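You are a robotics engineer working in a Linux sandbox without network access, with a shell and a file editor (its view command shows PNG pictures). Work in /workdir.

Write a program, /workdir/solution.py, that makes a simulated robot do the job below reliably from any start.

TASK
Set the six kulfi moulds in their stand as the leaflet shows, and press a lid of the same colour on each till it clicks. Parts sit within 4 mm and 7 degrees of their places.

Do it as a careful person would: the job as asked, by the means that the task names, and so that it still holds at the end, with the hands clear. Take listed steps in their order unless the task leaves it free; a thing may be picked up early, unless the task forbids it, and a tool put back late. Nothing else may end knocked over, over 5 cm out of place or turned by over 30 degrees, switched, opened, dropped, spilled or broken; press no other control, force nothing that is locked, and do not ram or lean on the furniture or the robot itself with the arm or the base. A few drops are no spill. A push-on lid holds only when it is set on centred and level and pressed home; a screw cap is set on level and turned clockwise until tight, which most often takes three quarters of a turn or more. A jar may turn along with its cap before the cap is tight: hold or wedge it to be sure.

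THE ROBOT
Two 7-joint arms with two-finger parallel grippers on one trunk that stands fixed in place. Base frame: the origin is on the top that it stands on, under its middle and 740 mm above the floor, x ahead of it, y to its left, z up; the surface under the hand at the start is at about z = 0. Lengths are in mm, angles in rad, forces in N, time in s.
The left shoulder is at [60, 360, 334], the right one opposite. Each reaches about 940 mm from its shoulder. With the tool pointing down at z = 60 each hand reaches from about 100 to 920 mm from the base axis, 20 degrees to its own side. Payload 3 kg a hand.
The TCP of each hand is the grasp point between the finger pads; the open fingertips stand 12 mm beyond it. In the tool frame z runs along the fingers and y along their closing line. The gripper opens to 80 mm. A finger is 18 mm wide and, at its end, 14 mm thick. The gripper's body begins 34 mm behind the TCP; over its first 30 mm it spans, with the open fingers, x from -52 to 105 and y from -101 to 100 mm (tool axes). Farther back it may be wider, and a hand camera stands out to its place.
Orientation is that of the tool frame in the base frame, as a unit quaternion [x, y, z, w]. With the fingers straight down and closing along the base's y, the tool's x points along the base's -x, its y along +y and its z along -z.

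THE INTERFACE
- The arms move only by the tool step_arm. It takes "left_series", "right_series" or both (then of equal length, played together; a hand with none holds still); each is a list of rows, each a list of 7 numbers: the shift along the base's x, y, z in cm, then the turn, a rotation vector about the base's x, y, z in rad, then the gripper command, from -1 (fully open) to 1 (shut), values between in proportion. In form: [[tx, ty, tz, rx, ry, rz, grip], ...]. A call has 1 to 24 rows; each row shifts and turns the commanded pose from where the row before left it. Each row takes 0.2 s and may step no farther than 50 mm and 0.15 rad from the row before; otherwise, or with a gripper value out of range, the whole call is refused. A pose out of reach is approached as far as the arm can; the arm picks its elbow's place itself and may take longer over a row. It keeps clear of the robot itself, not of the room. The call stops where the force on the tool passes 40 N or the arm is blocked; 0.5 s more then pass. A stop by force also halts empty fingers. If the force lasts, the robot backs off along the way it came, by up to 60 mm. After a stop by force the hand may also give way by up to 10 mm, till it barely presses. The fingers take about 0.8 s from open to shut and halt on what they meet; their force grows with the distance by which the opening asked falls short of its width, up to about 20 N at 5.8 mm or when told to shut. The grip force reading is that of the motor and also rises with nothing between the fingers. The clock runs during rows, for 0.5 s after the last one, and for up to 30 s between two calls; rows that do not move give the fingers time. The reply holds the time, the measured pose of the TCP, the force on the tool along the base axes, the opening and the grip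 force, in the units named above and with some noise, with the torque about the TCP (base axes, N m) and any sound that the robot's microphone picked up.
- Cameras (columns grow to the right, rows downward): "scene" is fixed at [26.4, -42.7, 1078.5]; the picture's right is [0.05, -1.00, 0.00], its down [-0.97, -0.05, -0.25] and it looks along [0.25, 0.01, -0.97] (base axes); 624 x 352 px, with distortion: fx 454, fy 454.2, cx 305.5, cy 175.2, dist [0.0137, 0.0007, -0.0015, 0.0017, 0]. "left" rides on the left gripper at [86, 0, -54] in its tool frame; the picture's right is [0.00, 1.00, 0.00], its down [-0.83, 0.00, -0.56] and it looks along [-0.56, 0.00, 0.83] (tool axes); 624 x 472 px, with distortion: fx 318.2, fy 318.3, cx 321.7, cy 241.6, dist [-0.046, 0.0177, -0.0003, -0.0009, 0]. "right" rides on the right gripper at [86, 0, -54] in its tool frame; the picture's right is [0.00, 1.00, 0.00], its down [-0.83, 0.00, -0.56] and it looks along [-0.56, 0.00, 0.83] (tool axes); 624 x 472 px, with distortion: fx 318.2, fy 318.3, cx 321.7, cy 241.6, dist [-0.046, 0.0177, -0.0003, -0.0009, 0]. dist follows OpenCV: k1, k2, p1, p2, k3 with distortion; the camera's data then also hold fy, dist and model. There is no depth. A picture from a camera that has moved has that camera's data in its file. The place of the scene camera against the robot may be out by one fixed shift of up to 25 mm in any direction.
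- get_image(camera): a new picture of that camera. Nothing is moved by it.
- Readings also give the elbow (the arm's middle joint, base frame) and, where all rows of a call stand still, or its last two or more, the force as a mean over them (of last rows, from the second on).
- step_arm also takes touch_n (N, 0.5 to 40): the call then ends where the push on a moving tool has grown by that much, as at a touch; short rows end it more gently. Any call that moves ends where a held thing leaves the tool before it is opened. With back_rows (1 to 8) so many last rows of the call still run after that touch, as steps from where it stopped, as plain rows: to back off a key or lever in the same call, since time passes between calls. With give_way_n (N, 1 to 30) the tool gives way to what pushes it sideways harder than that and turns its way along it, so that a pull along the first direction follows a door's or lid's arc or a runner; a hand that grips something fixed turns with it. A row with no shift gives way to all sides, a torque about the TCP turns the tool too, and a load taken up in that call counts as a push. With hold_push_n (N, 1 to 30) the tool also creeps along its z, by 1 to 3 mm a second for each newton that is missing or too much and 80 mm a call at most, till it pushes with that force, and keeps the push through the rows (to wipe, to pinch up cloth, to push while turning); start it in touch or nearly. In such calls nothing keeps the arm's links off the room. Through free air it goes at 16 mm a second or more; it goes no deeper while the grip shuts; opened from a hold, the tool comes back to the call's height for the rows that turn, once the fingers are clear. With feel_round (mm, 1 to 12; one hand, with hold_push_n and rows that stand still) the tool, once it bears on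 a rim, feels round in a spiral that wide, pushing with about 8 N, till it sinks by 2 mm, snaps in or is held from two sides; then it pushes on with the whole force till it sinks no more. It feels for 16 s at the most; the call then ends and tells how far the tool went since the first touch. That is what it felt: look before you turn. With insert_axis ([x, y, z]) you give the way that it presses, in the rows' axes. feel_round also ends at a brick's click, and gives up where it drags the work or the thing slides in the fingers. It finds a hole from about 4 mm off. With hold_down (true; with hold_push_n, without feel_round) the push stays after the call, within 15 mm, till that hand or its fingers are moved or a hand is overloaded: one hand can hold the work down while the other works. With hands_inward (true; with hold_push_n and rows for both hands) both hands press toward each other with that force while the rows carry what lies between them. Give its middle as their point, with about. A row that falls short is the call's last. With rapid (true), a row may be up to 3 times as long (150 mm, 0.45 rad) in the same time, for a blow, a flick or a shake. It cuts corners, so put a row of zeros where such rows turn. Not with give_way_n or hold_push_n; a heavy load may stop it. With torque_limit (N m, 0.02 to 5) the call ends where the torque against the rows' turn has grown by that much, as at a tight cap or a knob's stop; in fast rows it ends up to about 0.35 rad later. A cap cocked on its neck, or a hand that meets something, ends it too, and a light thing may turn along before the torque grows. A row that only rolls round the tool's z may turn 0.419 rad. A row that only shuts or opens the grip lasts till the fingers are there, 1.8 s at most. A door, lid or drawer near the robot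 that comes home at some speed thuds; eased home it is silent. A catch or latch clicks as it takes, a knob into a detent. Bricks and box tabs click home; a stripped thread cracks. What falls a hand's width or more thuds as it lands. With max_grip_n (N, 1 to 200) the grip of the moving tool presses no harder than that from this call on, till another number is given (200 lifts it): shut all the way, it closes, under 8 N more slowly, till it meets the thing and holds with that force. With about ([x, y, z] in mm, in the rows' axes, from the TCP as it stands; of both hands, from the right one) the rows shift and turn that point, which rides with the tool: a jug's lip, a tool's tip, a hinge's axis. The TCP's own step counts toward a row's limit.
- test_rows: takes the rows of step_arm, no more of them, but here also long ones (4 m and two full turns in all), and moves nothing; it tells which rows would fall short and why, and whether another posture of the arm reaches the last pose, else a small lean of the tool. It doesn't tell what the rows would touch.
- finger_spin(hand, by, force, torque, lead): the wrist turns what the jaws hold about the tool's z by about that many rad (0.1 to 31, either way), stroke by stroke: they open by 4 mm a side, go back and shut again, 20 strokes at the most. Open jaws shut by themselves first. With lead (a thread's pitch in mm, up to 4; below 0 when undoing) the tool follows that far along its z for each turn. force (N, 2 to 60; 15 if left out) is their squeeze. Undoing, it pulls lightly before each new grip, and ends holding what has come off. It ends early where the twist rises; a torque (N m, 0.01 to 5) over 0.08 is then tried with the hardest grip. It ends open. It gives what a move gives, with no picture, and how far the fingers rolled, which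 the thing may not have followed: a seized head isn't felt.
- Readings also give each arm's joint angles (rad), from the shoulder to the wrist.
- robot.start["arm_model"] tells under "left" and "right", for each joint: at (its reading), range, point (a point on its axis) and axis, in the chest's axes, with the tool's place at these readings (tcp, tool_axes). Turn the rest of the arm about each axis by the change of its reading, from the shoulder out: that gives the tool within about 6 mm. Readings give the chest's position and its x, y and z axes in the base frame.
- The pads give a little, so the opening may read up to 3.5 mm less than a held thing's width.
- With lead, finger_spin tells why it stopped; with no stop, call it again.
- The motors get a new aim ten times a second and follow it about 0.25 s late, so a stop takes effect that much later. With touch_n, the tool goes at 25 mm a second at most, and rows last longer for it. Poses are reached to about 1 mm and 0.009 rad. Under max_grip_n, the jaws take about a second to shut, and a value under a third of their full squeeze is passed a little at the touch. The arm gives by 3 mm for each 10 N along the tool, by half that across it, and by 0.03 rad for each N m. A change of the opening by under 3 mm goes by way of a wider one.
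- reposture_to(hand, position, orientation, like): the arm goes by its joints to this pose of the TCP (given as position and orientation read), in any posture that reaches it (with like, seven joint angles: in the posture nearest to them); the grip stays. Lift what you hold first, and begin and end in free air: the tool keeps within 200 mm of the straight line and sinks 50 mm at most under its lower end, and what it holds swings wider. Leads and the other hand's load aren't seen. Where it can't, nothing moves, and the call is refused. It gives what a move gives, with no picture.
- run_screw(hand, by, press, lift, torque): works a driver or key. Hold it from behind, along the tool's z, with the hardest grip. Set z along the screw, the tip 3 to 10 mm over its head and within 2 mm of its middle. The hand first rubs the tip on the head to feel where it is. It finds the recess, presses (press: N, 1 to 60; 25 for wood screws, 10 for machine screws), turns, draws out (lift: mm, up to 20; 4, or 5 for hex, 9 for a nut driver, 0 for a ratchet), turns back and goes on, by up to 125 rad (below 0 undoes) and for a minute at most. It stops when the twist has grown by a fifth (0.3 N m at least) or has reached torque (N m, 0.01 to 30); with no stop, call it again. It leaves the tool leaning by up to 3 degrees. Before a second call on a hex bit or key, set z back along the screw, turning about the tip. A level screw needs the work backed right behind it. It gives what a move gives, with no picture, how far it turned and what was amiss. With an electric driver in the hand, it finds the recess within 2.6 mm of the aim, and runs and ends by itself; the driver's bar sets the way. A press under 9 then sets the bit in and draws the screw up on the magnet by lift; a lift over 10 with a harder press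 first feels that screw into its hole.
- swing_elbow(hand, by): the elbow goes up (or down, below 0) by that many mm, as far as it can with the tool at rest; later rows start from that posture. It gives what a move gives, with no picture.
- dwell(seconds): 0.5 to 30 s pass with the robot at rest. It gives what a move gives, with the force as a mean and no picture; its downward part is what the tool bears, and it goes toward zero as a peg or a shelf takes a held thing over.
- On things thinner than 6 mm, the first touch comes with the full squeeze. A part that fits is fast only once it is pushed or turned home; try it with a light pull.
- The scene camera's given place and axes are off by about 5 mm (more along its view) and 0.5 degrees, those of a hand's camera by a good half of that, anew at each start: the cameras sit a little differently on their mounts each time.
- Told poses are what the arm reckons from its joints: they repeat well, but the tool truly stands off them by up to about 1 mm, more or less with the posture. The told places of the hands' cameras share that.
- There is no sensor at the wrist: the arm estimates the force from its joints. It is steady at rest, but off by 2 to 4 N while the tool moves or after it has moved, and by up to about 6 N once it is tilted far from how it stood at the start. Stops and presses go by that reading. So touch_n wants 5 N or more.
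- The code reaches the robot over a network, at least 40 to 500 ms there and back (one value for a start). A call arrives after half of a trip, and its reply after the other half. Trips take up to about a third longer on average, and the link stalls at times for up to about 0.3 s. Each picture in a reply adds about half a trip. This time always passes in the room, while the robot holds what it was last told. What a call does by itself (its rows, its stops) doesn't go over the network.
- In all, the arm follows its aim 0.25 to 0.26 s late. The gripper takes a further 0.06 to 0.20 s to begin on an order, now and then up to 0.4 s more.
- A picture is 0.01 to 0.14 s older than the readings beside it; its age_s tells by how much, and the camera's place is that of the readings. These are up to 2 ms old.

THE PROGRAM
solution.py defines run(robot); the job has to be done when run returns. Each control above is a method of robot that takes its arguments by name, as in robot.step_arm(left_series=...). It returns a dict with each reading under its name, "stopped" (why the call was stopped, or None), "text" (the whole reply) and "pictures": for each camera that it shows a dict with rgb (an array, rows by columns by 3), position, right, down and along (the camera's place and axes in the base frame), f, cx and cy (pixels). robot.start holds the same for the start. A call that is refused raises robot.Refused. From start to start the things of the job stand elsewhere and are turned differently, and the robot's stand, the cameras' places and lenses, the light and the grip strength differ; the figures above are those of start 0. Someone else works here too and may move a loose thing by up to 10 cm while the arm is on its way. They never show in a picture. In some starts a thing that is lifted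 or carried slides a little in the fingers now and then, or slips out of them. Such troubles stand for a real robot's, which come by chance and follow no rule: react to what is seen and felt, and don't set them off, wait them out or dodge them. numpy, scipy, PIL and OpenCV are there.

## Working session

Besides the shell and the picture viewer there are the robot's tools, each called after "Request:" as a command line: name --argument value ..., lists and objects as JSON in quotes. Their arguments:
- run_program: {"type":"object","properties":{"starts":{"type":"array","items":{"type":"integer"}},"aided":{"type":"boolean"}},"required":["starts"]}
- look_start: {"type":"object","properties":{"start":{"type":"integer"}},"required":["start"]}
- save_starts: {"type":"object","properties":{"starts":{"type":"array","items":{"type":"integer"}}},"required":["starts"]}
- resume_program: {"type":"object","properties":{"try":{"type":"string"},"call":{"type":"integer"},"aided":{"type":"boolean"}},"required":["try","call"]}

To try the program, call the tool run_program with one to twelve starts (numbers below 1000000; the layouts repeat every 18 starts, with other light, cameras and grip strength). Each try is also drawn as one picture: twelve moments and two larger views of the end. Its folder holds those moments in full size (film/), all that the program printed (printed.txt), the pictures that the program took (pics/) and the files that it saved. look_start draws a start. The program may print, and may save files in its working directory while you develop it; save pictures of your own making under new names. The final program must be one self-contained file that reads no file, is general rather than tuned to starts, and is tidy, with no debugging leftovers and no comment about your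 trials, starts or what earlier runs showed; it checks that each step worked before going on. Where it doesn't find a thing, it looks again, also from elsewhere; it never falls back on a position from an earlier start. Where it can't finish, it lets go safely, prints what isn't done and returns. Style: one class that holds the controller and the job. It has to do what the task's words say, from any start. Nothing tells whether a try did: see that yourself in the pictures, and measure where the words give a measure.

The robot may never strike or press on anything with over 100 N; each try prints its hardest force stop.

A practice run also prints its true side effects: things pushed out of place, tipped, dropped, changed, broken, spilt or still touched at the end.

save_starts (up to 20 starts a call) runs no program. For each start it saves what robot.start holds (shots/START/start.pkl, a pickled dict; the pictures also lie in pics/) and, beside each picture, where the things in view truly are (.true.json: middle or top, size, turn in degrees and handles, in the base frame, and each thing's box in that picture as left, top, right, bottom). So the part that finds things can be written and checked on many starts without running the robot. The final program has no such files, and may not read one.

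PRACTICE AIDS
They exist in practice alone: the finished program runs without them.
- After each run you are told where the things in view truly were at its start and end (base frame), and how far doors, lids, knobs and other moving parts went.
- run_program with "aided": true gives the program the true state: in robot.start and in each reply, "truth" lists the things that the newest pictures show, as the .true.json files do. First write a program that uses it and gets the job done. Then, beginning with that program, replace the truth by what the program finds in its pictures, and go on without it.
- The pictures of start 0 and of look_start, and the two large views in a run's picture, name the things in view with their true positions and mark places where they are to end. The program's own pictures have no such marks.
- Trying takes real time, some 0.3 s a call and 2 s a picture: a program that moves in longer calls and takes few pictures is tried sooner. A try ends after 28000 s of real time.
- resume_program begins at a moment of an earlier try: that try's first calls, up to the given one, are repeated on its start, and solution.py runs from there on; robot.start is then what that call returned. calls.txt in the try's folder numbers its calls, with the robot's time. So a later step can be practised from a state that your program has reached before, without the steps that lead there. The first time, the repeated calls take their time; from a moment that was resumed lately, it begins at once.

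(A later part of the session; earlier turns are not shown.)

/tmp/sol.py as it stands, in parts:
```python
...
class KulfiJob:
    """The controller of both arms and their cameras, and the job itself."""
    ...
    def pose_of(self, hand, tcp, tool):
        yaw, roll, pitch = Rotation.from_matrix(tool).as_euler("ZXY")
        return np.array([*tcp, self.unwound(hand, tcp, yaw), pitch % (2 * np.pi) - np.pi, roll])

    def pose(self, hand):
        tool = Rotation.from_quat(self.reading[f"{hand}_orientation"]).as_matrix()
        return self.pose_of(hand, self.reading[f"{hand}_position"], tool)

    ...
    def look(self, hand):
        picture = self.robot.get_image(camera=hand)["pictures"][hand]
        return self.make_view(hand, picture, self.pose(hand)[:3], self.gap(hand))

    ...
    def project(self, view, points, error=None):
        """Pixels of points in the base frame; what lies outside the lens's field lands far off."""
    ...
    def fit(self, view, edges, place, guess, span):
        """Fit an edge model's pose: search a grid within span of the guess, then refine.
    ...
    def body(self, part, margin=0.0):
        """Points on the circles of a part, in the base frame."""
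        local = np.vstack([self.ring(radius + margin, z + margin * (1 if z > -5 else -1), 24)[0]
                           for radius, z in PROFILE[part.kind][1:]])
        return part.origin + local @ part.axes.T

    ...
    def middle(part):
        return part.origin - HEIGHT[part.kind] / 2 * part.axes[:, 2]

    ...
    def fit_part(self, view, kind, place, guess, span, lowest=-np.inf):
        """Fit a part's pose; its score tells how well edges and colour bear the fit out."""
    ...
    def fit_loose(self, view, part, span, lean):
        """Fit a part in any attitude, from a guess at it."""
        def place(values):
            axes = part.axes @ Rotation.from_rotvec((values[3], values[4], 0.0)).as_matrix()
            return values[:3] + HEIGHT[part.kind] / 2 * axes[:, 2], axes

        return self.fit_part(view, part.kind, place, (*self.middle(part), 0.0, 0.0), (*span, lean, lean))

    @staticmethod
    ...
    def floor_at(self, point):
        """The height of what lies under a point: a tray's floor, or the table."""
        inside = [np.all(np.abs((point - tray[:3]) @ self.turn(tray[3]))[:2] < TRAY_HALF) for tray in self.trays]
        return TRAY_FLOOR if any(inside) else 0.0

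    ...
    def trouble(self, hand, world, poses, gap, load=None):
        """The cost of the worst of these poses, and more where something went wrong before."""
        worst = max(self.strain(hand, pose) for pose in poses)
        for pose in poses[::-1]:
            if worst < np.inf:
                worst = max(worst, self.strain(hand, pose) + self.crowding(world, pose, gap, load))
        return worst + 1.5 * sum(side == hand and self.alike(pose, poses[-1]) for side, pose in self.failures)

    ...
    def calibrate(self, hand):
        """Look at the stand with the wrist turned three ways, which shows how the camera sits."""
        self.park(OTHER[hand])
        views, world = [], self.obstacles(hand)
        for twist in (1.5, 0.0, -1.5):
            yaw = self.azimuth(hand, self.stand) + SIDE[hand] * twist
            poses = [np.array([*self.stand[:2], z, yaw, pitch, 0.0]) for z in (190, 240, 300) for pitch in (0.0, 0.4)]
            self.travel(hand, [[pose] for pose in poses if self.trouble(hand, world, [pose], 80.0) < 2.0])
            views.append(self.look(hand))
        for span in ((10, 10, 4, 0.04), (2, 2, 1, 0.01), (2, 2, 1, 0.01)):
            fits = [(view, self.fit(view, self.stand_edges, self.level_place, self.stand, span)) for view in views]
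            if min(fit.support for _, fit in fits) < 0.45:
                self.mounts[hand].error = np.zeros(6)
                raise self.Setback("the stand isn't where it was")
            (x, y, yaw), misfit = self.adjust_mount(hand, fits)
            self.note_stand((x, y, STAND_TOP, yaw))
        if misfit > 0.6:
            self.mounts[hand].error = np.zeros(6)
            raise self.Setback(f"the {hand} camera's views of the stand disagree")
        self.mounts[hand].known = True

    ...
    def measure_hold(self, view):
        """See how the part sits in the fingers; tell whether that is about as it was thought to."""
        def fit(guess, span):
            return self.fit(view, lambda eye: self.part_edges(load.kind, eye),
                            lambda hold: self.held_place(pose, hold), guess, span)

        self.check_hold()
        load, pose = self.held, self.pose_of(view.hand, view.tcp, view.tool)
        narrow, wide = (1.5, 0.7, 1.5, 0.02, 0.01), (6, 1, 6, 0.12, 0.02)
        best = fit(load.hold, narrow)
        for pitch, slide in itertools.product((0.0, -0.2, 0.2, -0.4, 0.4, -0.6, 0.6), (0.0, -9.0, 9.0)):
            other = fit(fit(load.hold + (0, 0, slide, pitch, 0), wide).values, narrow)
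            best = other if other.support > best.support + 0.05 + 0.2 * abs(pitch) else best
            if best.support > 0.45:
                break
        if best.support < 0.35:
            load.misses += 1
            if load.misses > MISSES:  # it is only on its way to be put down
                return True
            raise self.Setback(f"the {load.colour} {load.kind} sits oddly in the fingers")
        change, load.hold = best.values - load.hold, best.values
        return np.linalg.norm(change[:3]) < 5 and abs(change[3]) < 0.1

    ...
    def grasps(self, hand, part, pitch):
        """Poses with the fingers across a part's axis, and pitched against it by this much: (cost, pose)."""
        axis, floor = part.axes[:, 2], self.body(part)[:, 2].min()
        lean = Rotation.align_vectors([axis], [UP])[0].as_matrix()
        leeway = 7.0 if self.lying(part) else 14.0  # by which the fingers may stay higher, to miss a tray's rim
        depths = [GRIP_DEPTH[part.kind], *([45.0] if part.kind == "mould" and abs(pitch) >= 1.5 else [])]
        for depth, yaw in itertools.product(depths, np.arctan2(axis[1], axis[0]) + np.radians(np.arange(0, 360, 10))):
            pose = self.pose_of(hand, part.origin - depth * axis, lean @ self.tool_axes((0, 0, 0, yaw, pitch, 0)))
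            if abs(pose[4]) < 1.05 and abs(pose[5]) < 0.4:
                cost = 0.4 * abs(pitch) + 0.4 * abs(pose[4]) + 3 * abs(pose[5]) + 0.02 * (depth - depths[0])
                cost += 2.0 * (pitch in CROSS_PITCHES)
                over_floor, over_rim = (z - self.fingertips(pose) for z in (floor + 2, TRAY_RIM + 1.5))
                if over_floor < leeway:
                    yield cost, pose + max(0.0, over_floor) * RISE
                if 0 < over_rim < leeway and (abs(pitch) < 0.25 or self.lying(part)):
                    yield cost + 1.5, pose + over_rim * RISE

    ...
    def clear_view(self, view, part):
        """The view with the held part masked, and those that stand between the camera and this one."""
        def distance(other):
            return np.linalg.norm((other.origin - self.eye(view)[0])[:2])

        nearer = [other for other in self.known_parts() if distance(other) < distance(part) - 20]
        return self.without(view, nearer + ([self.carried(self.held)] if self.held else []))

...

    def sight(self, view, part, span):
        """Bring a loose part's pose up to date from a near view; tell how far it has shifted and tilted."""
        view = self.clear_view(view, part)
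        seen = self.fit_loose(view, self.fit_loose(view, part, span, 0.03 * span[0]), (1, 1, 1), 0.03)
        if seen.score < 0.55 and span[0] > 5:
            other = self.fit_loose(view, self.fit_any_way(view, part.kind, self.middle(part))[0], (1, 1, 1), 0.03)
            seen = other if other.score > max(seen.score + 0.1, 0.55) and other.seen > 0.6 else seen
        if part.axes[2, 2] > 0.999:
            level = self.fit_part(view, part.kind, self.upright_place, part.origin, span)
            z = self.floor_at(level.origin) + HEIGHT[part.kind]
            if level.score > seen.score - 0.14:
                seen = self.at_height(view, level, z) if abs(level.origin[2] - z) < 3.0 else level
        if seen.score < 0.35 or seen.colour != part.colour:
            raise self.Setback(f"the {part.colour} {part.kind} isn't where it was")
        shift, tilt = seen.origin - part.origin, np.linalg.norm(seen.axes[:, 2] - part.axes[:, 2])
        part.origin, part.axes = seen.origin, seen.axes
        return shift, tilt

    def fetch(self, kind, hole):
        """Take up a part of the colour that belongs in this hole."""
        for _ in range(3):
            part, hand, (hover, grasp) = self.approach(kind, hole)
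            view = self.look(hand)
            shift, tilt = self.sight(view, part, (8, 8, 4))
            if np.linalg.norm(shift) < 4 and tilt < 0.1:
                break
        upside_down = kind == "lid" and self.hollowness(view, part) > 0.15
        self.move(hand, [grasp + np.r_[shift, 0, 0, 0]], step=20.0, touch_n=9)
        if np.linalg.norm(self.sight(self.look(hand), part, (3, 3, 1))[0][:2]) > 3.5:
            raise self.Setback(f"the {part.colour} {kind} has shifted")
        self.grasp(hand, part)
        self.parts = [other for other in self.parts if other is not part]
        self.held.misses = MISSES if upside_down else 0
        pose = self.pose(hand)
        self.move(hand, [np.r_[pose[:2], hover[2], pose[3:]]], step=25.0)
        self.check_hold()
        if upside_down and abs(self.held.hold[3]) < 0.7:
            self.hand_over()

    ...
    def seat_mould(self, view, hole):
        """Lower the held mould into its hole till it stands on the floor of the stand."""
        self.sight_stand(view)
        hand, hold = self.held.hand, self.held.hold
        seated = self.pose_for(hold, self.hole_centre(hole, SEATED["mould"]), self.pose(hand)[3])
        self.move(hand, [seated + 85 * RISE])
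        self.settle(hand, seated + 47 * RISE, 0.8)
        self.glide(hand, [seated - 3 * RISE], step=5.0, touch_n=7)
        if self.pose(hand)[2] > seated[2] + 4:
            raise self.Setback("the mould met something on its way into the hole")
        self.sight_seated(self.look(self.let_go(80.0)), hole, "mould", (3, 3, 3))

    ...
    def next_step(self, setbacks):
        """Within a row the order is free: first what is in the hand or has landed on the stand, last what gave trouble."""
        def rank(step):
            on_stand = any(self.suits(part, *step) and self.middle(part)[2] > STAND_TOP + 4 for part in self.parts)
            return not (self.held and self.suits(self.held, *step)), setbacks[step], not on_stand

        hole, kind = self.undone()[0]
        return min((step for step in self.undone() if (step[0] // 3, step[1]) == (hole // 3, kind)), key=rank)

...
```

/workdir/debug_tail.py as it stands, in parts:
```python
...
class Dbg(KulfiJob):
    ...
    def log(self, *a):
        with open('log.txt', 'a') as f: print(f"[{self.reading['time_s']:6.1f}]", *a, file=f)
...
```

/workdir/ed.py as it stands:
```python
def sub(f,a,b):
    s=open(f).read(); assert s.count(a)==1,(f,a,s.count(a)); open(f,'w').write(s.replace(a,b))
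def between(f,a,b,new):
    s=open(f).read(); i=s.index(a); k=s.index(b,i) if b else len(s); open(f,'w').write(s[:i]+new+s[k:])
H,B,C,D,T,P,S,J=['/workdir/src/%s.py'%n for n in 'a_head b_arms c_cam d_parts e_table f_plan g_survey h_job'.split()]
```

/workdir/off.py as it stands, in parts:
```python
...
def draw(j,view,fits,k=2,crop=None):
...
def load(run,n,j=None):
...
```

```bash
cd /workdir && grep -v "fit_any_way" runs/016_start41/log.txt | awk -F'[][]' '$2>=425 && $2<=462' | cut -c1-240; grep -v "fit_any_way" runs/016_start41/log.txt | awk -F'[][]' '$2>=462' | grep "look\|sight\|survey\|reach" | cut -c1-200 | grep -v "look" ; grep -v "fit_any_way" runs/016_start41/log.txt | awk -F'[][]' '$2>=640' | cut -c1-200
```

```text
[ 425.3] send left 2 {} [ 337.6  -118.2   103.3    -0.69   -0.2    -0.01] F [-0.9, -0.9, -1.2] gap 50.4  
[ 428.2] send left 12 {'touch_n': 14} [ 337.6  -118.7    89.5    -0.69   -0.2    -0.01] F [0.6, 0.7, 1.7] gap 50.4 snap stopped in row 11 (left hand): the force on the tool changed by as much as was asked; the commanded pose now lies on the
[ 429.2] send left 1 {} [ 337.6  -118.1    89.6    -0.69   -0.2    -0.01] F [1.0, -0.1, 0.4] gap 61.5  
[ 430.7] send left 4 {} [ 337.2  -118.1   154.7    -0.69   -0.2    -0.01] F [1.5, 0.0, -1.2] gap 61.5  
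[ 430.7] look 63 left
[ 430.7]     sight_seated lid green [ 336.55 -118.57   91.21]  sup 0.85 score 0.85 seen 1.00
[ 430.7] ==== step (5, 'lid')
[ 435.9] send left 14 {} [389.9 420.3 349.8   0.    0.6   0. ] F [1.0, 0.5, -1.4] gap 61.5  
[ 440.1] send right 17 {} [ 211.2  -512.6   120.8    -2.09    0.8    -0.  ] F [0.8, -0.5, -2.0] gap 68.4  
[ 440.1] look 64 right
[ 440.1]     fetchsight lid pink [ 212.2  -511.81    8.53    0.04    0.01] [ 212.3  -512.12   16.77] sup 0.52 score 0.52 seen 1.00
[ 440.1]     fetchsight lid pink [ 212.22 -511.82    8.51   -0.     -0.  ] [ 212.31 -512.1    16.76] sup 0.52 score 0.52 seen 1.00
[ 440.1]     fetchsight lid pink [ 212.42 -513.13   10.31   -0.     -0.01] [ 213.78 -516.27   17.81] sup 0.65 score 0.65 seen 1.00
[ 440.1]     sight lid pink [ 212.24 -511.95   16.44]  sup 0.49 score 0.49 seen 1.00
[ 446.9] send right 17 {} [ 213.8  -515.5   120.2    -1.16    0.42    0.  ] F [-1.1, 0.2, -1.7] gap 68.4  
[ 446.9] look 65 right
[ 446.9]     fetchsight lid pink [ 213.92 -514.26    8.32    0.     -0.1 ] [ 215.01 -516.71   16.13] sup 0.63 score 0.63 seen 1.00
[ 446.9]     fetchsight lid pink [ 213.93 -514.28    8.24   -0.     -0.  ] [ 215.02 -516.71   16.04] sup 0.64 score 0.64 seen 1.00
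[ 452.4] send right 7 {'touch_n': 9} [ 214.7  -516.1    14.9    -1.16    0.42   -0.  ] F [-0.5, 0.3, -2.3] gap 68.4  stopped in row 7 (right hand): the force on the tool passed its limit at 40 N (the readings are from after the stop); the c
[ 452.4] draw_back
[ 453.6] send left 1 {} [389.9 420.2 349.8  -0.    0.6   0. ] F [1.5, -2.0, -1.6] gap 71.4  
[ 454.6] send right 1 {} [ 214.6  -516.     14.9    -1.16    0.42   -0.  ] F [-0.4, -1.0, -2.2] gap 78.3  
[ 456.9] send right 8 {} [ 213.5  -515.8   175.6    -1.16    0.42   -0.  ] F [-0.6, 0.1, -3.2] gap 78.3  
[ 459.8] send right 11 {} [ 390.9 -419.9  349.1    0.     0.6   -0. ] F [-1.5, 2.1, -0.1] gap 78.3  
[ 461.4] send left 4 {} [450.   399.5  350.7    0.     0.25   0.  ] F [0.3, 1.0, 0.4] gap 71.4  
[ 461.4] look 66 left
[ 478.5] survey 49 [('lid', 'pink', [213, -512, 16])] [array([ 360.1 , -375.24,   13.02,   -1.58]), array([359.25, 174.52,  13.27,  -1.57])] [array([ 2.23, -2.84, -5.14, -6.08, -3.17, -0.09]), array([
[ 499.3]     fetchsight lid pink [ 211.86 -513.      8.21   -0.23    0.12] [ 212.83 -511.12   16.18] sup 0.51 score 0.51 seen 1.00
[ 499.3]     fetchsight lid pink [ 211.91 -512.94    8.25    0.      0.  ] [ 212.9  -511.06   16.23] sup 0.53 score 0.53 seen 1.00
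[ 499.3]     fetchsight lid pink [ 211.18 -512.66    9.65   -0.      0.  ] [ 207.95 -512.71   17.24] sup 0.65 score 0.65 seen 1.00
[ 499.3]     sight lid pink [ 213.37 -511.44   21.61]  sup 0.47 score 0.47 seen 1.00
[ 506.3]     fetchsight lid pink [ 214.87 -512.22    9.34   -0.06   -0.12] [ 212.54 -512.77   17.24] sup 0.49 score 0.49 seen 1.00
[ 506.3]     fetchsight lid pink [ 214.83 -512.21    9.42   -0.     -0.  ] [ 212.52 -512.77   17.32] sup 0.49 score 0.49 seen 1.00
[ 506.3]     fetchsight lid pink [ 213.07 -512.37    7.81   -0.     -0.  ] [ 207.29 -512.37   13.7 ] sup 0.64 score 0.64 seen 1.00
[ 533.7] survey 45 [('lid', 'pink', [212, -512, 16])] [array([ 359.82, -376.16,   13.1 ,   -1.58]), array([359.62, 175.25,  13.27,  -1.57])] [array([ 2.23, -2.84, -5.14, -6.08, -3.17, -0.09]), array([
[ 558.2]     fetchsight lid pink [ 212.67 -511.92    8.19    0.01    0.  ] [ 212.67 -512.02   16.44] sup 0.52 score 0.52 seen 1.00
[ 558.2]     fetchsight lid pink [ 212.67 -511.93    8.17   -0.      0.  ] [ 212.67 -512.02   16.42] sup 0.52 score 0.52 seen 1.00
[ 558.2]     fetchsight lid pink [ 213.4  -511.41    9.71   -0.     -0.01] [ 216.89 -508.16   16.45] sup 0.65 score 0.65 seen 1.00
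[ 558.2]     sight lid pink [ 212.66 -511.98   16.3 ]  sup 0.49 score 0.49 seen 1.00
[ 587.7] survey 56 [] [array([ 359.83, -376.35,   13.19,   -1.58]), array([359.68, 175.01,  13.29,  -1.57])] [array([ 2.23, -2.84, -5.14, -6.08, -3.17, -0.09]), array([-1.31,  1.1 ,  3.62,  3.56,  4.1
[ 622.8] survey 46 [('lid', 'pink', [213, -512, 16])] [array([ 360.15, -376.25,   13.2 ,   -1.58]), array([359.64, 174.73,  13.57,  -1.57])] [array([ 2.23, -2.84, -5.14, -6.08, -3.17, -0.09]), array([
[ 643.9]     fetchsight lid pink [ 212.19 -511.53    9.7    -0.19    0.14] [ 213.3  -509.98   17.73] sup 0.48 score 0.48 seen 1.00
[ 643.9]     fetchsight lid pink [ 212.22 -511.5     9.88   -0.      0.  ] [ 213.36 -509.94   17.9 ] sup 0.49 score 0.49 seen 1.00
[ 643.9]     fetchsight lid pink [ 211.88 -511.18    9.02    0.     -0.01] [ 210.83 -506.27   15.56] sup 0.65 score 0.65 seen 1.00
[ 643.9]     sight lid pink [ 212.29 -512.04   16.27]  sup 0.54 score 0.54 seen 1.00
[ 649.9]     fetchsight lid pink [ 212.65 -512.47    8.34   -0.     -0.  ] [ 212.65 -512.47   16.59] sup 0.76 score 0.76 seen 0.86
[ 649.9]     fetchsight lid pink [ 212.65 -512.47    8.35    0.      0.  ] [ 212.65 -512.47   16.6 ] sup 0.76 score 0.76 seen 0.86
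[ 649.9]     sight lid pink [ 212.65 -512.47   16.59]  sup 0.76 score 0.76 seen 0.86
[ 661.5]     sight_seated mould pink [335.63 -45.08  85.  ]  sup 0.94 score 0.94 seen 0.97
[ 674.2]     sight_seated lid pink [335.63 -44.64  90.54]  sup 0.58 score 0.58 seen 1.00
[ 643.9] send right 15 {} [ 212.1  -511.2   119.1    -1.91    0.65    0.  ] F [0.9, 0.1, -2.0] gap 68.4  
[ 643.9] look 101 right
[ 643.9]     fetchsight lid pink [ 212.19 -511.53    9.7    -0.19    0.14] [ 213.3  -509.98   17.73] sup 0.48 score 0.48 seen 1.00
[ 643.9]     fetchsight lid pink [ 212.22 -511.5     9.88   -0.      0.  ] [ 213.36 -509.94   17.9 ] sup 0.49 score 0.49 seen 1.00
[ 643.9]     fetchsight lid pink [ 211.88 -511.18    9.02    0.     -0.01] [ 210.83 -506.27   15.56] sup 0.65 score 0.65 seen 1.00
[ 643.9]     sight lid pink [ 212.29 -512.04   16.27]  sup 0.54 score 0.54 seen 1.00
[ 649.9] send right 7 {'touch_n': 9} [ 212.6  -511.2    17.1    -1.92    0.65    0.  ] F [-0.1, -0.8, -1.2] gap 68.4  
[ 649.9] look 102 right
[ 649.9]     fetchsight lid pink [ 212.65 -512.47    8.34   -0.     -0.  ] [ 212.65 -512.47   16.59] sup 0.76 score 0.76 seen 0.86
[ 649.9]     fetchsight lid pink [ 212.65 -512.47    8.35    0.      0.  ] [ 212.65 -512.47   16.6 ] sup 0.76 score 0.76 seen 0.86
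[ 649.9]     sight lid pink [ 212.65 -512.47   16.59]  sup 0.76 score 0.76 seen 0.86
[ 651.9] send right 1 {} [ 212.5  -511.2    17.     -1.92    0.65    0.  ] F [-0.3, -0.6, -1.7] gap 50.4  
[ 653.7] send right 6 {} [ 212.4  -511.7   120.5    -1.92    0.65    0.  ] F [0.6, -0.7, -3.0] gap 50.4  
[ 661.5] send right 31 {} [299.5  -17.1  126.2    2.42   0.66   0.  ] F [0.5, -1.5, 1.4] gap 50.4  
[ 661.5] look 103 right
[ 661.5]     hold [ 1.16 -0.02 -0.36  0.65  0.  ] True
[ 661.5]     sight_seated mould pink [335.63 -45.08  85.  ]  sup 0.94 score 0.94 seen 0.97
[ 663.4] send right 5 {} [336.1  -46.1  107.4    2.42   0.66   0.  ] F [0.4, -1.3, 1.4] gap 50.4  
[ 663.4] look 104 right
[ 663.4]     hold [ 1.21  0.01 -0.47  0.65  0.  ] True
[ 664.7] send right 2 {} [336.6  -44.9  104.7    2.42   0.65   0.  ] F [0.8, -2.0, 2.2] gap 50.4  
[ 665.7] send right 2 {} [336.9  -46.3  104.7    2.42   0.65   0.  ] F [0.2, -1.1, 0.7] gap 50.4  
[ 666.8] send right 2 {} [335.9  -45.8  105.6    2.42   0.66   0.  ] F [0.8, -1.2, 1.6] gap 50.4  
[ 667.8] send right 2 {} [336.8  -46.2  104.4    2.42   0.66   0.  ] F [-0.2, -1.7, 1.2] gap 50.4  
[ 668.8] send right 2 {} [336.3  -46.   105.1    2.42   0.64   0.  ] F [-0.4, -0.9, 1.5] gap 50.4  
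[ 671.7] send right 12 {'touch_n': 14} [336.5  -45.5   91.3    2.42   0.65   0.  ] F [0.7, -2.0, 3.1] gap 50.4 snap stopped in row 11 (right hand): the force on the tool changed by as much as was aske
[ 672.8] send right 1 {} [336.5  -45.5   91.3    2.42   0.65  -0.01] F [0.5, -1.3, 1.7] gap 61.2  
[ 674.2] send right 4 {} [336.3  -45.9  155.8    2.42   0.64  -0.01] F [0.5, -1.3, 0.9] gap 61.2  
[ 674.2] look 105 right
[ 674.2]     sight_seated lid pink [335.63 -44.64  90.54]  sup 0.58 score 0.58 seen 1.00
[ 674.2] draw_back
[ 675.4] send left 1 {} [390.2 420.2 350.   -0.    0.6   0. ] F [1.8, -0.2, -0.3] gap 80.1  
[ 676.4] send right 1 {} [336.3  -45.8  155.7    2.42   0.65  -0.01] F [0.1, -1.8, 1.3] gap 71.4  
[ 677.4] send right 2 {} [336.4  -45.7  175.9    2.42   0.65  -0.01] F [0.5, -1.8, 1.4] gap 71.4  
[ 682.0] send right 19 {} [ 390.5  -420.2   350.1    -0.      0.6     0.01] F [-1.1, 2.8, -0.2] gap 71.4  
```

```bash
cd /workdir && cat > t54.py <<'EOF'
from off import *
ims=[]
for n in (64,65,101):
    j,v=load('016_start41',n)
    f=j.fit_part(v,'lid',j.upright_place,(212.6,-512.3,16.5),(2,2,1))
    c=j.project(v,f.origin[None])[0]
    ims.append(np.vstack([draw(j,v,[],3,(c,80)),draw(j,v,[f],3,(c,80))]))
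    print(f.values,f.support)
cv2.imwrite('v/a.png',np.hstack(ims))
EOF
python t54.py
```

```text
[ 212.24 -511.94   16.46] 0.4881694
[ 212.97 -512.26   16.5 ] 0.551595
[ 212.3  -512.03   16.36] 0.53629375
```

View /workdir/v/a.png

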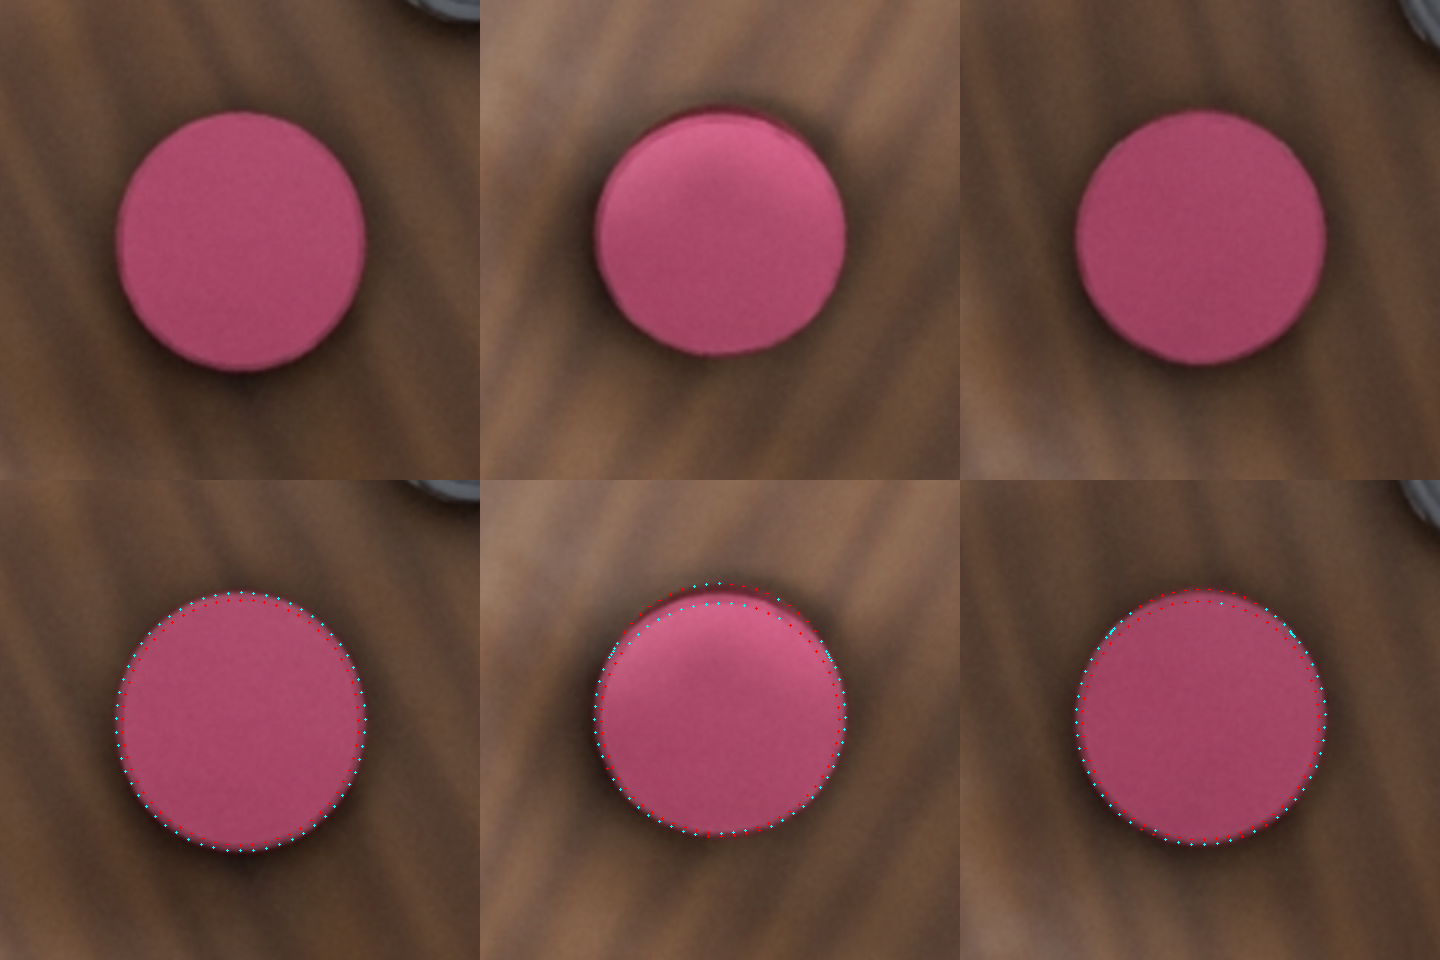

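```bash
cd /workdir && for s in 30 40 43; do echo "== $s"; cut -c1-200 runs/016_start$s/printed.txt; grep -v fit_any_way runs/016_start$s/log.txt | grep -n -B9 "draw_back" | cut -c1-210 | sed -n '4,200p' | head -n -10; done
```

```text
== 30
At the lid of the front right hole: no loose yellow lid is within reach.
At the lid of the front middle hole: the right hand didn't arrive: stopped in row 8 (right hand): the held thing left the tool; the commanded pose is now the measured one.
At the lid of the front right hole: the right hand didn't arrive: out of reach.
All six moulds are in the stand with their lids on.
real 1045 {'step_arm': 564.64, 'get_image': 147.05, 'test_rows': 111.36, 'reposture_to': 33.02} cpu 151 views 98
--
279-[ 319.3] ==== step (3, 'lid')
280-[ 325.1] send right 12 {} [ 242.3  -359.4   120.1     0.18    0.5     0.  ] F [1.4, -2.5, 0.4] gap 68.4  
281-[ 325.1] look 54 right
282-[ 325.1]     fetchsight lid yellow [ 242.75 -358.64    8.47   -0.04   -0.25] [ 240.72 -358.28   16.46] sup 0.49 score 0.49 seen 1.00
283-[ 325.1]     fetchsight lid yellow [ 242.76 -358.62    8.48   -0.     -0.  ] [ 240.7  -358.25   16.46] sup 0.49 score 0.49 seen 1.00
284-[ 325.1]     fetchsight lid yellow [ 243.94 -358.99    8.91    0.01    0.  ] [ 244.79 -361.99   16.54] sup 0.65 score 0.65 seen 1.00
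285-[ 325.1]     sight lid yellow [ 243.14 -358.37   17.45]  sup 0.51 score 0.51 seen 1.00
286-[ 329.9] send right 9 {} [ 399.9  -140.1   349.9     0.      0.6    -0.01] F [2.0, -3.7, 0.0] gap 68.4  
287-[ 332.9] swing right True [ 390.2 -419.6  350.4    0.     0.6   -0. ] [-0.061, -0.269, -0.063, 2.281, -0.086, 1.726, -0.103] [55.0, -364.9, 661.0] 
288:[ 332.9] draw_back
--
316-[ 376.3]     sight lid green [ 524.1  -385.66   16.51]  sup 0.87 score 0.87 seen 1.00
317-[ 381.5] send right 7 {'touch_n': 9} [ 524.6  -385.8    15.7     0.35   -0.2     0.  ] F [1.8, -2.6, -1.5] gap 68.4  
318-[ 381.5] look 64 right
319-[ 381.5]     fetchsight lid green [ 524.48 -385.78    8.52    0.      0.  ] [ 524.48 -385.8    16.77] sup 0.75 score 0.75 seen 1.00
320-[ 381.5]     fetchsight lid green [ 524.47 -385.79    8.53   -0.      0.  ] [ 524.48 -385.8    16.78] sup 0.75 score 0.75 seen 1.00
321-[ 381.5]     sight lid green [ 524.48 -385.78   16.77]  sup 0.75 score 0.75 seen 1.00
322-[ 383.3] send right 1 {} [ 524.6  -385.8    15.6     0.35   -0.2     0.  ] F [2.2, -2.7, -1.3] gap 50.2  
323-[ 385.1] send right 6 {} [ 524.6  -385.6   119.8     0.35   -0.2     0.  ] F [-0.5, -2.5, -0.8] gap 50.2  
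324-[ 387.6] send right 12 {} [ 447.9  -135.9   122.5     0.65   -0.2    -0.  ] F [-0.6, -2.3, -1.2] gap 0.0  stopped in row 8 (right hand): the held thing left the tool; the commanded pose is now the measured 
325:[ 387.6] draw_back
--
376-[ 459.9] look 77 right
377-[ 459.9]     sight_seated lid pink [341.66  73.95  90.04]  sup 0.51 score 0.51 seen 1.00
378-[ 459.9] ==== step (3, 'lid')
379-[ 468.1] send right 19 {} [ 242.8  -358.3   119.5     0.17    0.5     0.  ] F [0.2, -1.1, 0.2] gap 67.4  
380-[ 468.1] look 78 right
381-[ 468.1]     fetchsight lid yellow [ 243.67 -358.55    7.59   -0.04   -0.36] [ 240.74 -358.21   15.29] sup 0.56 score 0.56 seen 1.00
382-[ 468.1]     fetchsight lid yellow [ 243.6  -358.57    7.52   -0.     -0.  ] [ 240.67 -358.18   15.22] sup 0.55 score 0.55 seen 1.00
383-[ 468.1]     sight lid yellow [ 242.9  -358.45   16.14]  sup 0.48 score 0.48 seen 1.00
384-[ 471.7] send right 7 {'touch_n': 9} [ 243.6  -357.8    47.7     0.18    0.5    -0.  ] F [0.6, -4.2, 0.0] gap 67.4  
385:[ 471.7] draw_back
--
== 40
At the mould of the front middle hole: the left hand didn't arrive: out of reach.
All six moulds are in the stand with their lids on.
real 824 {'step_arm': 486.0, 'get_image': 131.1, 'test_rows': 72.31, 'reposture_to': 9.13} cpu 83 views 76
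--
137-[ 182.6] send left 2 {} [ 359.4  -176.7   157.3    -3.15    0.8    -0.01] F [2.5, -2.5, -0.2] gap 43.3  
138-[ 184.0] send left 4 {} [ 358.6  -175.8   118.2    -3.16    0.8     0.  ] F [2.8, -2.5, 1.2] gap 43.3  
139-[ 187.0] send left 11 {'touch_n': 7} [ 359.   -176.9    72.5    -3.16    0.8     0.  ] F [3.1, -3.0, 2.1] gap 43.3  stopped in row 11 (left hand): the force on the tool changed by as much as was asked; the 
140-[ 188.6] send left 1 {} [ 359.   -176.9    72.4    -3.16    0.8     0.  ] F [3.7, -3.2, 0.9] gap 54.3  
141-[ 190.2] send left 5 {} [ 359.3  -176.4   152.8    -3.16    0.8     0.  ] F [3.7, -2.4, -0.4] gap 54.3  
142-[ 190.2] look 30 left
143-[ 190.2]     sight_seated mould yellow [ 359.63 -176.21   85.08]  sup 0.97 score 0.97 seen 1.00
144-[ 190.2] ==== step (4, 'mould')
145-[ 202.7] send left 43 {} [430.1  333.4  165.1    1.29  -0.37  -0.  ] F [0.8, -0.9, 0.5] gap 64.3  
146:[ 202.7] draw_back
--
== 43
At the lid of the back middle hole: the green lid isn't where it was.
At the lid of the back middle hole: the green lid isn't where it was.
At the lid of the front middle hole: no loose green lid is within reach.
All six moulds are in the stand with their lids on.
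real 1073 {'step_arm': 596.44, 'get_image': 157.38, 'test_rows': 123.64, 'reposture_to': 7.92} cpu 145 views 99
--
222-[ 285.0] look 44 right
223-[ 285.0]     fetchsight lid green [ 364.09 -122.76    8.2     0.     -0.  ] [ 364.09 -122.8    16.45] sup 0.78 score 0.78 seen 1.00
224-[ 285.0]     fetchsight lid green [ 364.09 -122.76    8.19    0.      0.  ] [ 364.09 -122.79   16.44] sup 0.79 score 0.79 seen 1.00
225-[ 285.0]     sight lid green [ 364.09 -122.86   16.59]  sup 0.77 score 0.77 seen 1.00
226-[ 290.4] send right 7 {'touch_n': 9} [ 363.8  -123.     16.1     1.57   -0.2    -0.  ] F [0.2, 1.5, -1.3] gap 68.0  
227-[ 290.4] look 45 right
228-[ 290.4]     fetchsight lid green [ 364.05 -122.73    8.5     0.      0.  ] [ 364.06 -122.74   16.75] sup 0.62 score 0.20 seen 1.00
229-[ 290.4]     fetchsight lid green [ 364.05 -122.74    8.5    -0.     -0.  ] [ 364.06 -122.75   16.75] sup 0.62 score 0.20 seen 1.00
230-[ 290.4]     sight lid green [ 364.05 -122.78   16.77]  sup 0.62 score 0.20 seen 1.00
231:[ 290.4] draw_back
--
284-[ 375.7] look 59 right
285-[ 375.7]     fetchsight lid green [ 364.07 -122.78    7.85    0.08    0.  ] [ 364.08 -123.48   16.07] sup 0.66 score 0.66 seen 1.00
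286-[ 375.7]     fetchsight lid green [ 364.07 -122.79    7.86   -0.     -0.  ] [ 364.08 -123.49   16.08] sup 0.67 score 0.67 seen 1.00
287-[ 375.7]     sight lid green [ 364.12 -122.52   16.89]  sup 0.75 score 0.75 seen 1.00
288-[ 381.0] send right 7 {'touch_n': 9} [ 364.7  -121.8    15.6     1.57   -0.45    0.  ] F [0.9, 2.1, 0.6] gap 68.2  
289-[ 381.0] look 60 right
290-[ 381.0]     fetchsight lid yellow [ 364.25 -122.47    8.72    0.     -0.  ] [ 364.24 -122.49   16.97] sup 0.66 score 0.00 seen 1.00
291-[ 381.0]     fetchsight lid yellow [ 364.24 -122.49    8.73   -0.      0.  ] [ 364.24 -122.51   16.98] sup 0.66 score 0.00 seen 1.00
292-[ 381.0]     sight lid yellow [ 364.2  -122.82   17.01]  sup 0.66 score 0.00 seen 1.00
293:[ 381.0] draw_back
--
379-[ 503.4] look 78 right
380-[ 503.4]     sight_seated lid yellow [332.37 -33.29  91.51]  sup 0.85 score 0.85 seen 1.00
381-[ 503.4] ==== step (4, 'lid')
382-[ 503.4] not in reach right [[290.0, -328.8157551474322, 156.7, 0.45397694461429894, 0.42900451036717, 0.000826532077485309], [215.72945236744425, -403.11969393429024, 156.7, 0.17453292519943275, 0.64999999
383-[ 503.4] not in reach right [[350.0, -217.3598469671451, 156.7, 0.8731429737365985, 0.09751127591792574, 0.0020663301937132728], [215.72945236744425, -403.11969393429024, 156.7, 0.17453292519943275, 0.64999
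384-[ 503.4] not in reach right [[290.0, -328.8157551474322, 156.7, 0.03509792413565993, 0.42900451036717036, 0.000826532077485309], [215.72945236744425, -403.11969393429024, 156.7, -0.34906585039886595, 0.6499
385-[ 503.4] not in reach right [[350.0, -217.3598469671451, 156.7, 0.6113435859374492, 0.09751127591792597, 0.0020663301937132728], [215.72945236744425, -403.11969393429024, 156.7, -0.34906585039886595, 0.6499
386-[ 503.4] not in reach right [[290.0, -328.8157551474322, 156.7, -0.6630337766620715, 0.5490045103671704, 0.000826532077485309], [215.72945236744425, -403.11969393429024, 156.7, -1.2217304763960302, 0.799999
387-[ 503.4] not in reach right [[350.0, -217.3598469671451, 156.7, 0.1750112729388671, 0.17251127591792592, 0.0020663301937132728], [215.72945236744425, -403.11969393429024, 156.7, -1.2217304763960302, 0.79999
388:[ 503.4] draw_back
--
```

```bash
cd /workdir && cat > t54.py <<'EOF'
from off import *
ims=[]
for n in (44,45,60):
    j,v=load('016_start43',n)
    f=j.fit_part(v,'lid',j.upright_place,(364.1,-122.8,16.5),(2,2,1))
    c=j.project(v,f.origin[None])[0]
    ims.append(draw(j,v,[],1))
    x,y=c.astype(int); print(f.values,f.support,v.hue[y,x],v.saturation[y,x],v.value[y,x])
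cv2.imwrite('v/a.png',np.hstack(ims))
EOF
python t54.py
```

```text
[ 364.09 -122.85   16.57] 0.77253616 115.17643 0.46116737 0.56651163
[ 364.05 -122.78   16.77] 0.62087893 117.38391 0.2917122 0.42774802
[ 364.19 -122.86   17.01] 0.66137385 116.54832 0.202216 0.6066215
```

View /workdir/v/a.png

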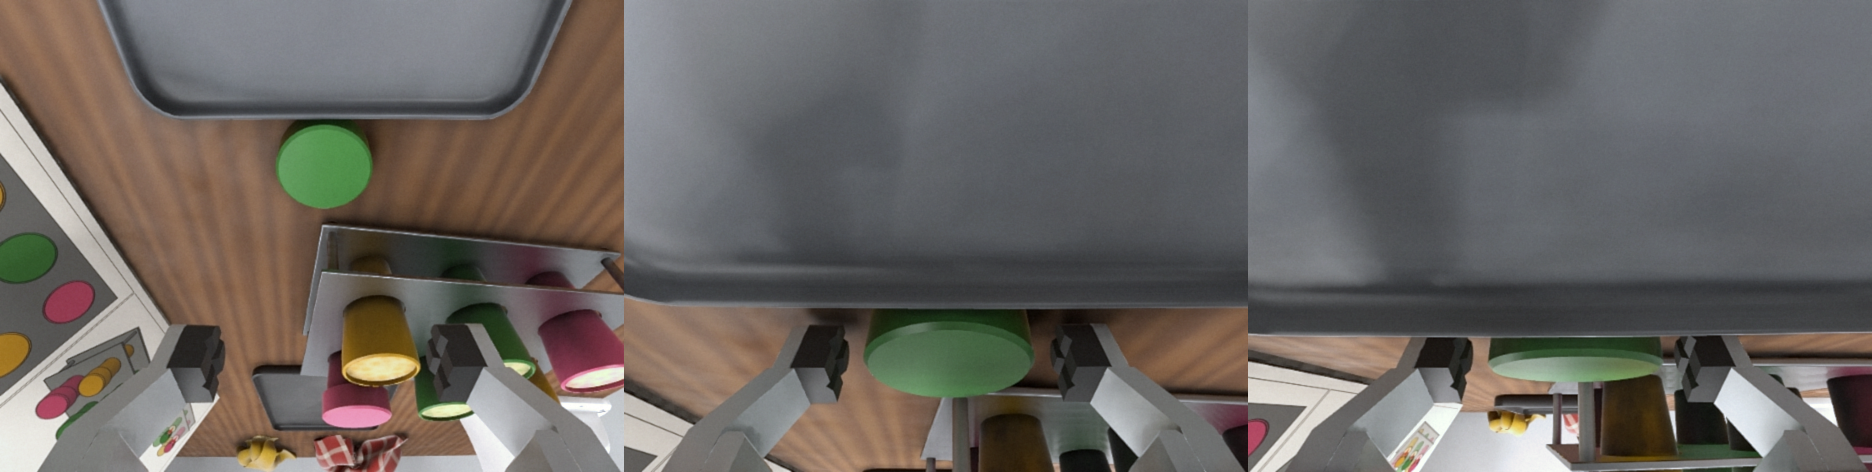

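```bash
cd /workdir && cp -r src src_v2 && python - <<'EOF'
from ed import *
sub(S,"for span in ((10, 10, 4, 0.04), (2, 2, 1, 0.01), (2, 2, 1, 0.01)):","for span in ((10, 10, 10, 0.03), (3, 3, 3, 0.01), (2, 2, 1, 0.01)):")
sub(J,"""        load, pose = self.held, self.pose_of(view.hand, view.tcp, view.tool)
""","""        load, pose = self.held, self.pose_of(view.hand, view.tcp, view.tool)
        view = Record(**{**vars(view), "clear": np.ones_like(view.clear)})  # its rim shows against the fingers
""")
sub(J,"""        if self.pose(hand)[2] > seated[2] + 4:
""","""        if self.pose(hand)[2] > seated[2] + 10:
            self.held.misses += 1
""")
sub(D,'''        """Fit a part in any attitude, from a guess at it."""''','''        """Fit a part in any attitude, from a guess at it; a fit that reaches into the table scores less."""''')
sub(D,"""        return self.fit_part(view, part.kind, place, (*self.middle(part), 0.0, 0.0), (*span, lean, lean))
""","""        fit = self.fit_part(view, part.kind, place, (*self.middle(part), 0.0, 0.0), (*span, lean, lean))
        fit.score *= np.exp(-(min(0.0, self.body(fit)[:, 2].min()) / (0.04 * fit.distance)) ** 2)
        return fit
""")
sub(J,"axis, floor = part.axes[:, 2], self.body(part)[:, 2].min()","axis, floor = part.axes[:, 2], max(self.body(part)[:, 2].min(), self.floor_at(part.origin))")
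sub(J,'''    def sight(self, view, part, span):
        """Bring a loose part's pose up to date from a near view; tell how far it has shifted and tilted."""
        view = self.clear_view(view, part)
''','''    def sight(self, view, part, first):
        """Bring a loose part's pose up to date from a near view; tell how far it has shifted and tilted.

        The first look is from above, and also makes sure of its colour.
        """
        view, span = self.clear_view(view, part), (8, 8, 4) if first else (3, 3, 1)
''')
sub(J,"if seen.score < 0.55 and span[0] > 5:","if first and seen.score < 0.55:")
sub(J,"        if seen.score < 0.35 or seen.colour != part.colour:\n","        if seen.support < 0.35 or first and (seen.score < 0.35 or seen.colour != part.colour):\n")
sub(J,"self.sight(view, part, (8, 8, 4))","self.sight(view, part, first=True)")
sub(J,"self.sight(self.look(hand), part, (3, 3, 1))","self.sight(self.look(hand), part, first=False)")
sub(J,'''        """Within a row the order is free: first what is in the hand or has landed on the stand, last what gave trouble."""''','''        """Within a row the order is free: first what is in the hand or lies on the stand, last what gave trouble."""''')
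EOF
cat > t55.py <<'EOF'
# replay every recorded sight() with the old and the new code
import off,types,glob,re,os,copy,numpy as np
from multiprocessing import Pool
old=types.ModuleType('old'); exec(''.join(open(f).read() for f in sorted(glob.glob('src_v2/*.py'))),old.__dict__)
def work(a):
    run,n,kind,c=a
    j,v=off.load(run,n)
    if not j.parts: return None
    p=min(j.parts,key=lambda p:np.linalg.norm(j.middle(p)-c))
    first=j.pose(v.hand)[2]>p.origin[2]+45
    k=old.KulfiJob.__new__(old.KulfiJob); k.__dict__=j.__dict__
    out=[]; o0,a0=p.origin.copy(),p.axes.copy()
    for f in (lambda:k.sight(v,p,(8,8,4) if first else (3,3,1)),lambda:j.sight(v,p,first)):
        p.origin,p.axes=o0.copy(),a0.copy()
        try: f(); out.append(np.r_[p.origin,p.axes[:,2]])
        except Exception as e: out.append(np.zeros(6))
    tr=None
    if v.truth:
        t=min((t for t in v.truth if ('lid' in t['name'])==(kind=='lid') and 'centre' in t),key=lambda t:np.linalg.norm(np.array(t['centre'])-c)); tr=(t['name'],t['centre'],t.get('tilt'))
    if np.abs(out[0]-out[1])[:3].max()>.5 or np.abs(out[0]-out[1])[3:].max()>.03 or not out[1].any(): return f'{run} {n} {kind} first={first} prior {o0} {a0[:,2]} old {out[0]} new {out[1]} {tr}'
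jobs=[]
for r in sorted(glob.glob('runs/01[2456]_*')):
    L=open(r+'/log.txt').read().split('\n')
    for a,b in zip(L,L[1:]):
        m=re.search(r'look (\d+)',a)
        if m: last=int(m.group(1)); new=True
        m=re.search(r'fetchsight (\w+) \w+ \[([^]]*)\]',b)
        if m and new: new=False; jobs.append((os.path.basename(r),last,m.group(1),np.array(m.group(2).split(),float)[:3]))
print(len(jobs))
with Pool(2) as p:
    for r in p.imap(work,jobs):
        if r: print(r)
EOF
time python t55.py
```

```text
807
012_start0 140 lid first=True prior [455.22 544.1   54.71] [-0.95  0.02 -0.32] old [0. 0. 0. 0. 0. 0.] new [0. 0. 0. 0. 0. 0.] ('yellow mould lid', [395.0, 29.0, 82.0], 0)
012_start6 52 mould first=True prior [346.92  23.52  80.25] [-0.19  0.07  0.98] old [0. 0. 0. 0. 0. 0.] new [0. 0. 0. 0. 0. 0.] ('green kulfi mould', [350.0, 34.0, 48.0], 29)
012_start6 104 lid first=True prior [ 403.77 -250.7    16.5 ] [0. 0. 1.] old [ 403.58 -241.79   20.74   -0.03    0.39    0.92] new [ 403.06 -248.33   16.5     0.      0.      1.  ] ('green mould lid', [405.0, -249.0, 18.0], 154)
012_start6 105 lid first=False prior [ 403.06 -248.33   16.5 ] [0. 0. 1.] old [0. 0. 0. 0. 0. 0.] new [0. 0. 0. 0. 0. 0.] ('green mould lid', [405.0, -249.0, 18.0], 154)
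012_start6 114 lid first=True prior [ 403.51 -250.15   16.5 ] [0. 0. 1.] old [ 405.35 -242.4    21.62   -0.04    0.41    0.91] new [ 404.36 -248.21   16.5     0.      0.      1.  ] ('green mould lid', [405.0, -249.0, 18.0], 154)
012_start6 115 lid first=False prior [ 404.36 -248.21   16.5 ] [0. 0. 1.] old [0. 0. 0. 0. 0. 0.] new [0. 0. 0. 0. 0. 0.] ('green mould lid', [405.0, -249.0, 18.0], 154)
012_start6 124 lid first=True prior [ 403.5  -252.04   16.5 ] [0. 0. 1.] old [ 403.42 -241.68   20.86   -0.03    0.39    0.92] new [ 402.95 -248.14   16.5     0.      0.      1.  ] ('green mould lid', [405.0, -249.0, 18.0], 154)
012_start6 125 lid first=False prior [ 402.95 -248.14   16.5 ] [0. 0. 1.] old [0. 0. 0. 0. 0. 0.] new [0. 0. 0. 0. 0. 0.] ('green mould lid', [405.0, -249.0, 18.0], 154)
012_start6 135 lid first=False prior [ 404.59 -247.63   16.5 ] [0. 0. 1.] old [0. 0. 0. 0. 0. 0.] new [0. 0. 0. 0. 0. 0.] ('green mould lid', [405.0, -249.0, 18.0], 154)
012_start6 144 lid first=True prior [ 402.41 -253.94   16.5 ] [0. 0. 1.] old [ 401.71 -239.4    12.91   -0.2     0.98   -0.  ] new [ 403.2  -248.09   16.5     0.      0.      1.  ] ('green mould lid', [405.0, -249.0, 18.0], 154)
014_start0 44 mould first=False prior [290.47 202.6   82.  ] [0. 0. 1.] old [0. 0. 0. 0. 0. 0.] new [0. 0. 0. 0. 0. 0.] ('green kulfi mould', [366.0, 199.0, 43.0], 0)
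014_start17 53 mould first=False prior [516.01 316.32  78.  ] [0. 0. 1.] old [0. 0. 0. 0. 0. 0.] new [0. 0. 0. 0. 0. 0.] ('green kulfi mould', [546.0, 237.0, 39.0], 0)
014_start3 72 lid first=True prior [ 435.78 -126.96   16.5 ] [0. 0. 1.] old [ 430.76 -127.09   12.18   -0.72   -0.04    0.69] new [ 437.4  -126.75   16.5     0.      0.      1.  ] ('green mould lid', [436.0, -126.0, 8.0], 0)
014_start6 39 mould first=True prior [352.18  17.33  78.  ] [0. 0. 1.] old [0. 0. 0. 0. 0. 0.] new [0. 0. 0. 0. 0. 0.] ('green kulfi mould', [353.0, 34.0, 48.0], 28)
014_start6 154 lid first=True prior [ 243.93 -329.31   16.5 ] [0. 0. 1.] old [ 242.12 -332.96   15.47   -0.27   -0.39    0.88] new [ 243.74 -328.69   16.5     0.      0.      1.  ] ('yellow mould lid', [244.0, -328.0, 8.0], 0)
014_start6 171 lid first=True prior [ 242.43 -328.28   16.5 ] [0. 0. 1.] old [ 238.41 -331.62   13.62   -0.63   -0.34    0.7 ] new [ 243.94 -328.38   16.5     0.      0.      1.  ] ('yellow mould lid', [244.0, -328.0, 8.0], 0)
015_start9 141 lid first=False prior [298.67 -54.49  20.5 ] [0. 0. 1.] old [0. 0. 0. 0. 0. 0.] new [0. 0. 0. 0. 0. 0.] ('green mould lid', [299.0, -64.0, 18.0], 165)
015_start9 152 lid first=False prior [295.9  -60.49  20.5 ] [0. 0. 1.] old [0. 0. 0. 0. 0. 0.] new [0. 0. 0. 0. 0. 0.] ('green mould lid', [299.0, -64.0, 18.0], 165)
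015_start9 162 lid first=True prior [297.13 -62.71  20.57] [-0.01 -0.22  0.97] old [296.05 -63.76  22.76  -0.01  -0.43   0.9 ] new [295.33 -61.39  26.73  -0.13  -0.09   0.99] ('green mould lid', [299.0, -64.0, 18.0], 165)
015_start9 163 lid first=True prior [296.05 -63.76  22.76] [-0.01 -0.43  0.9 ] old [299.21 -63.22  19.74   0.16  -0.62   0.77] new [299.09 -60.79  27.02   0.02  -0.05   1.  ] ('green mould lid', [299.0, -64.0, 18.0], 165)
016_start30 54 lid first=True prior [ 242.56 -359.11   16.5 ] [0. 0. 1.] old [ 244.79 -361.99   16.54    0.1    -0.36    0.93] new [ 243.38 -358.33   16.5     0.      0.      1.  ] None
016_start35 32 mould first=False prior [515.74 317.18  78.  ] [0. 0. 1.] old [0. 0. 0. 0. 0. 0.] new [0. 0. 0. 0. 0. 0.] None
016_start41 64 lid first=True prior [ 212.48 -511.82   16.5 ] [0. 0. 1.] old [ 213.78 -516.27   17.81    0.16   -0.38    0.91] new [ 212.24 -511.94   16.5     0.      0.      1.  ] None
016_start41 65 lid first=True prior [ 213.78 -516.27   17.81] [ 0.16 -0.38  0.91] old [ 215.02 -516.71   16.04    0.13   -0.3     0.95] new [0. 0. 0. 0. 0. 0.] None
016_start41 74 lid first=True prior [ 213.46 -511.5    16.5 ] [0. 0. 1.] old [ 207.95 -512.71   17.24   -0.39   -0.01    0.92] new [ 213.37 -511.44   21.61    0.      0.      1.  ] None
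016_start41 75 lid first=True prior [ 207.95 -512.71   17.24] [-0.39 -0.01  0.92] old [ 207.29 -512.37   13.7    -0.7    -0.      0.71] new [0. 0. 0. 0. 0. 0.] None
016_start41 84 lid first=True prior [ 212.47 -512.     16.5 ] [0. 0. 1.] old [ 216.89 -508.16   16.45    0.42    0.39    0.82] new [ 212.67 -511.96   16.5     0.      0.      1.  ] None
016_start43 45 lid first=False prior [ 364.09 -122.8    16.5 ] [0. 0. 1.] old [0. 0. 0. 0. 0. 0.] new [ 364.05 -122.78   16.77    0.      0.      1.  ] None
016_start43 60 lid first=False prior [ 364.13 -122.19   16.5 ] [0. 0. 1.] old [0. 0. 0. 0. 0. 0.] new [ 364.2  -122.82   17.01    0.      0.      1.  ] None
real	5m9.514s
user	9m59.084s
sys	0m9.777s
```

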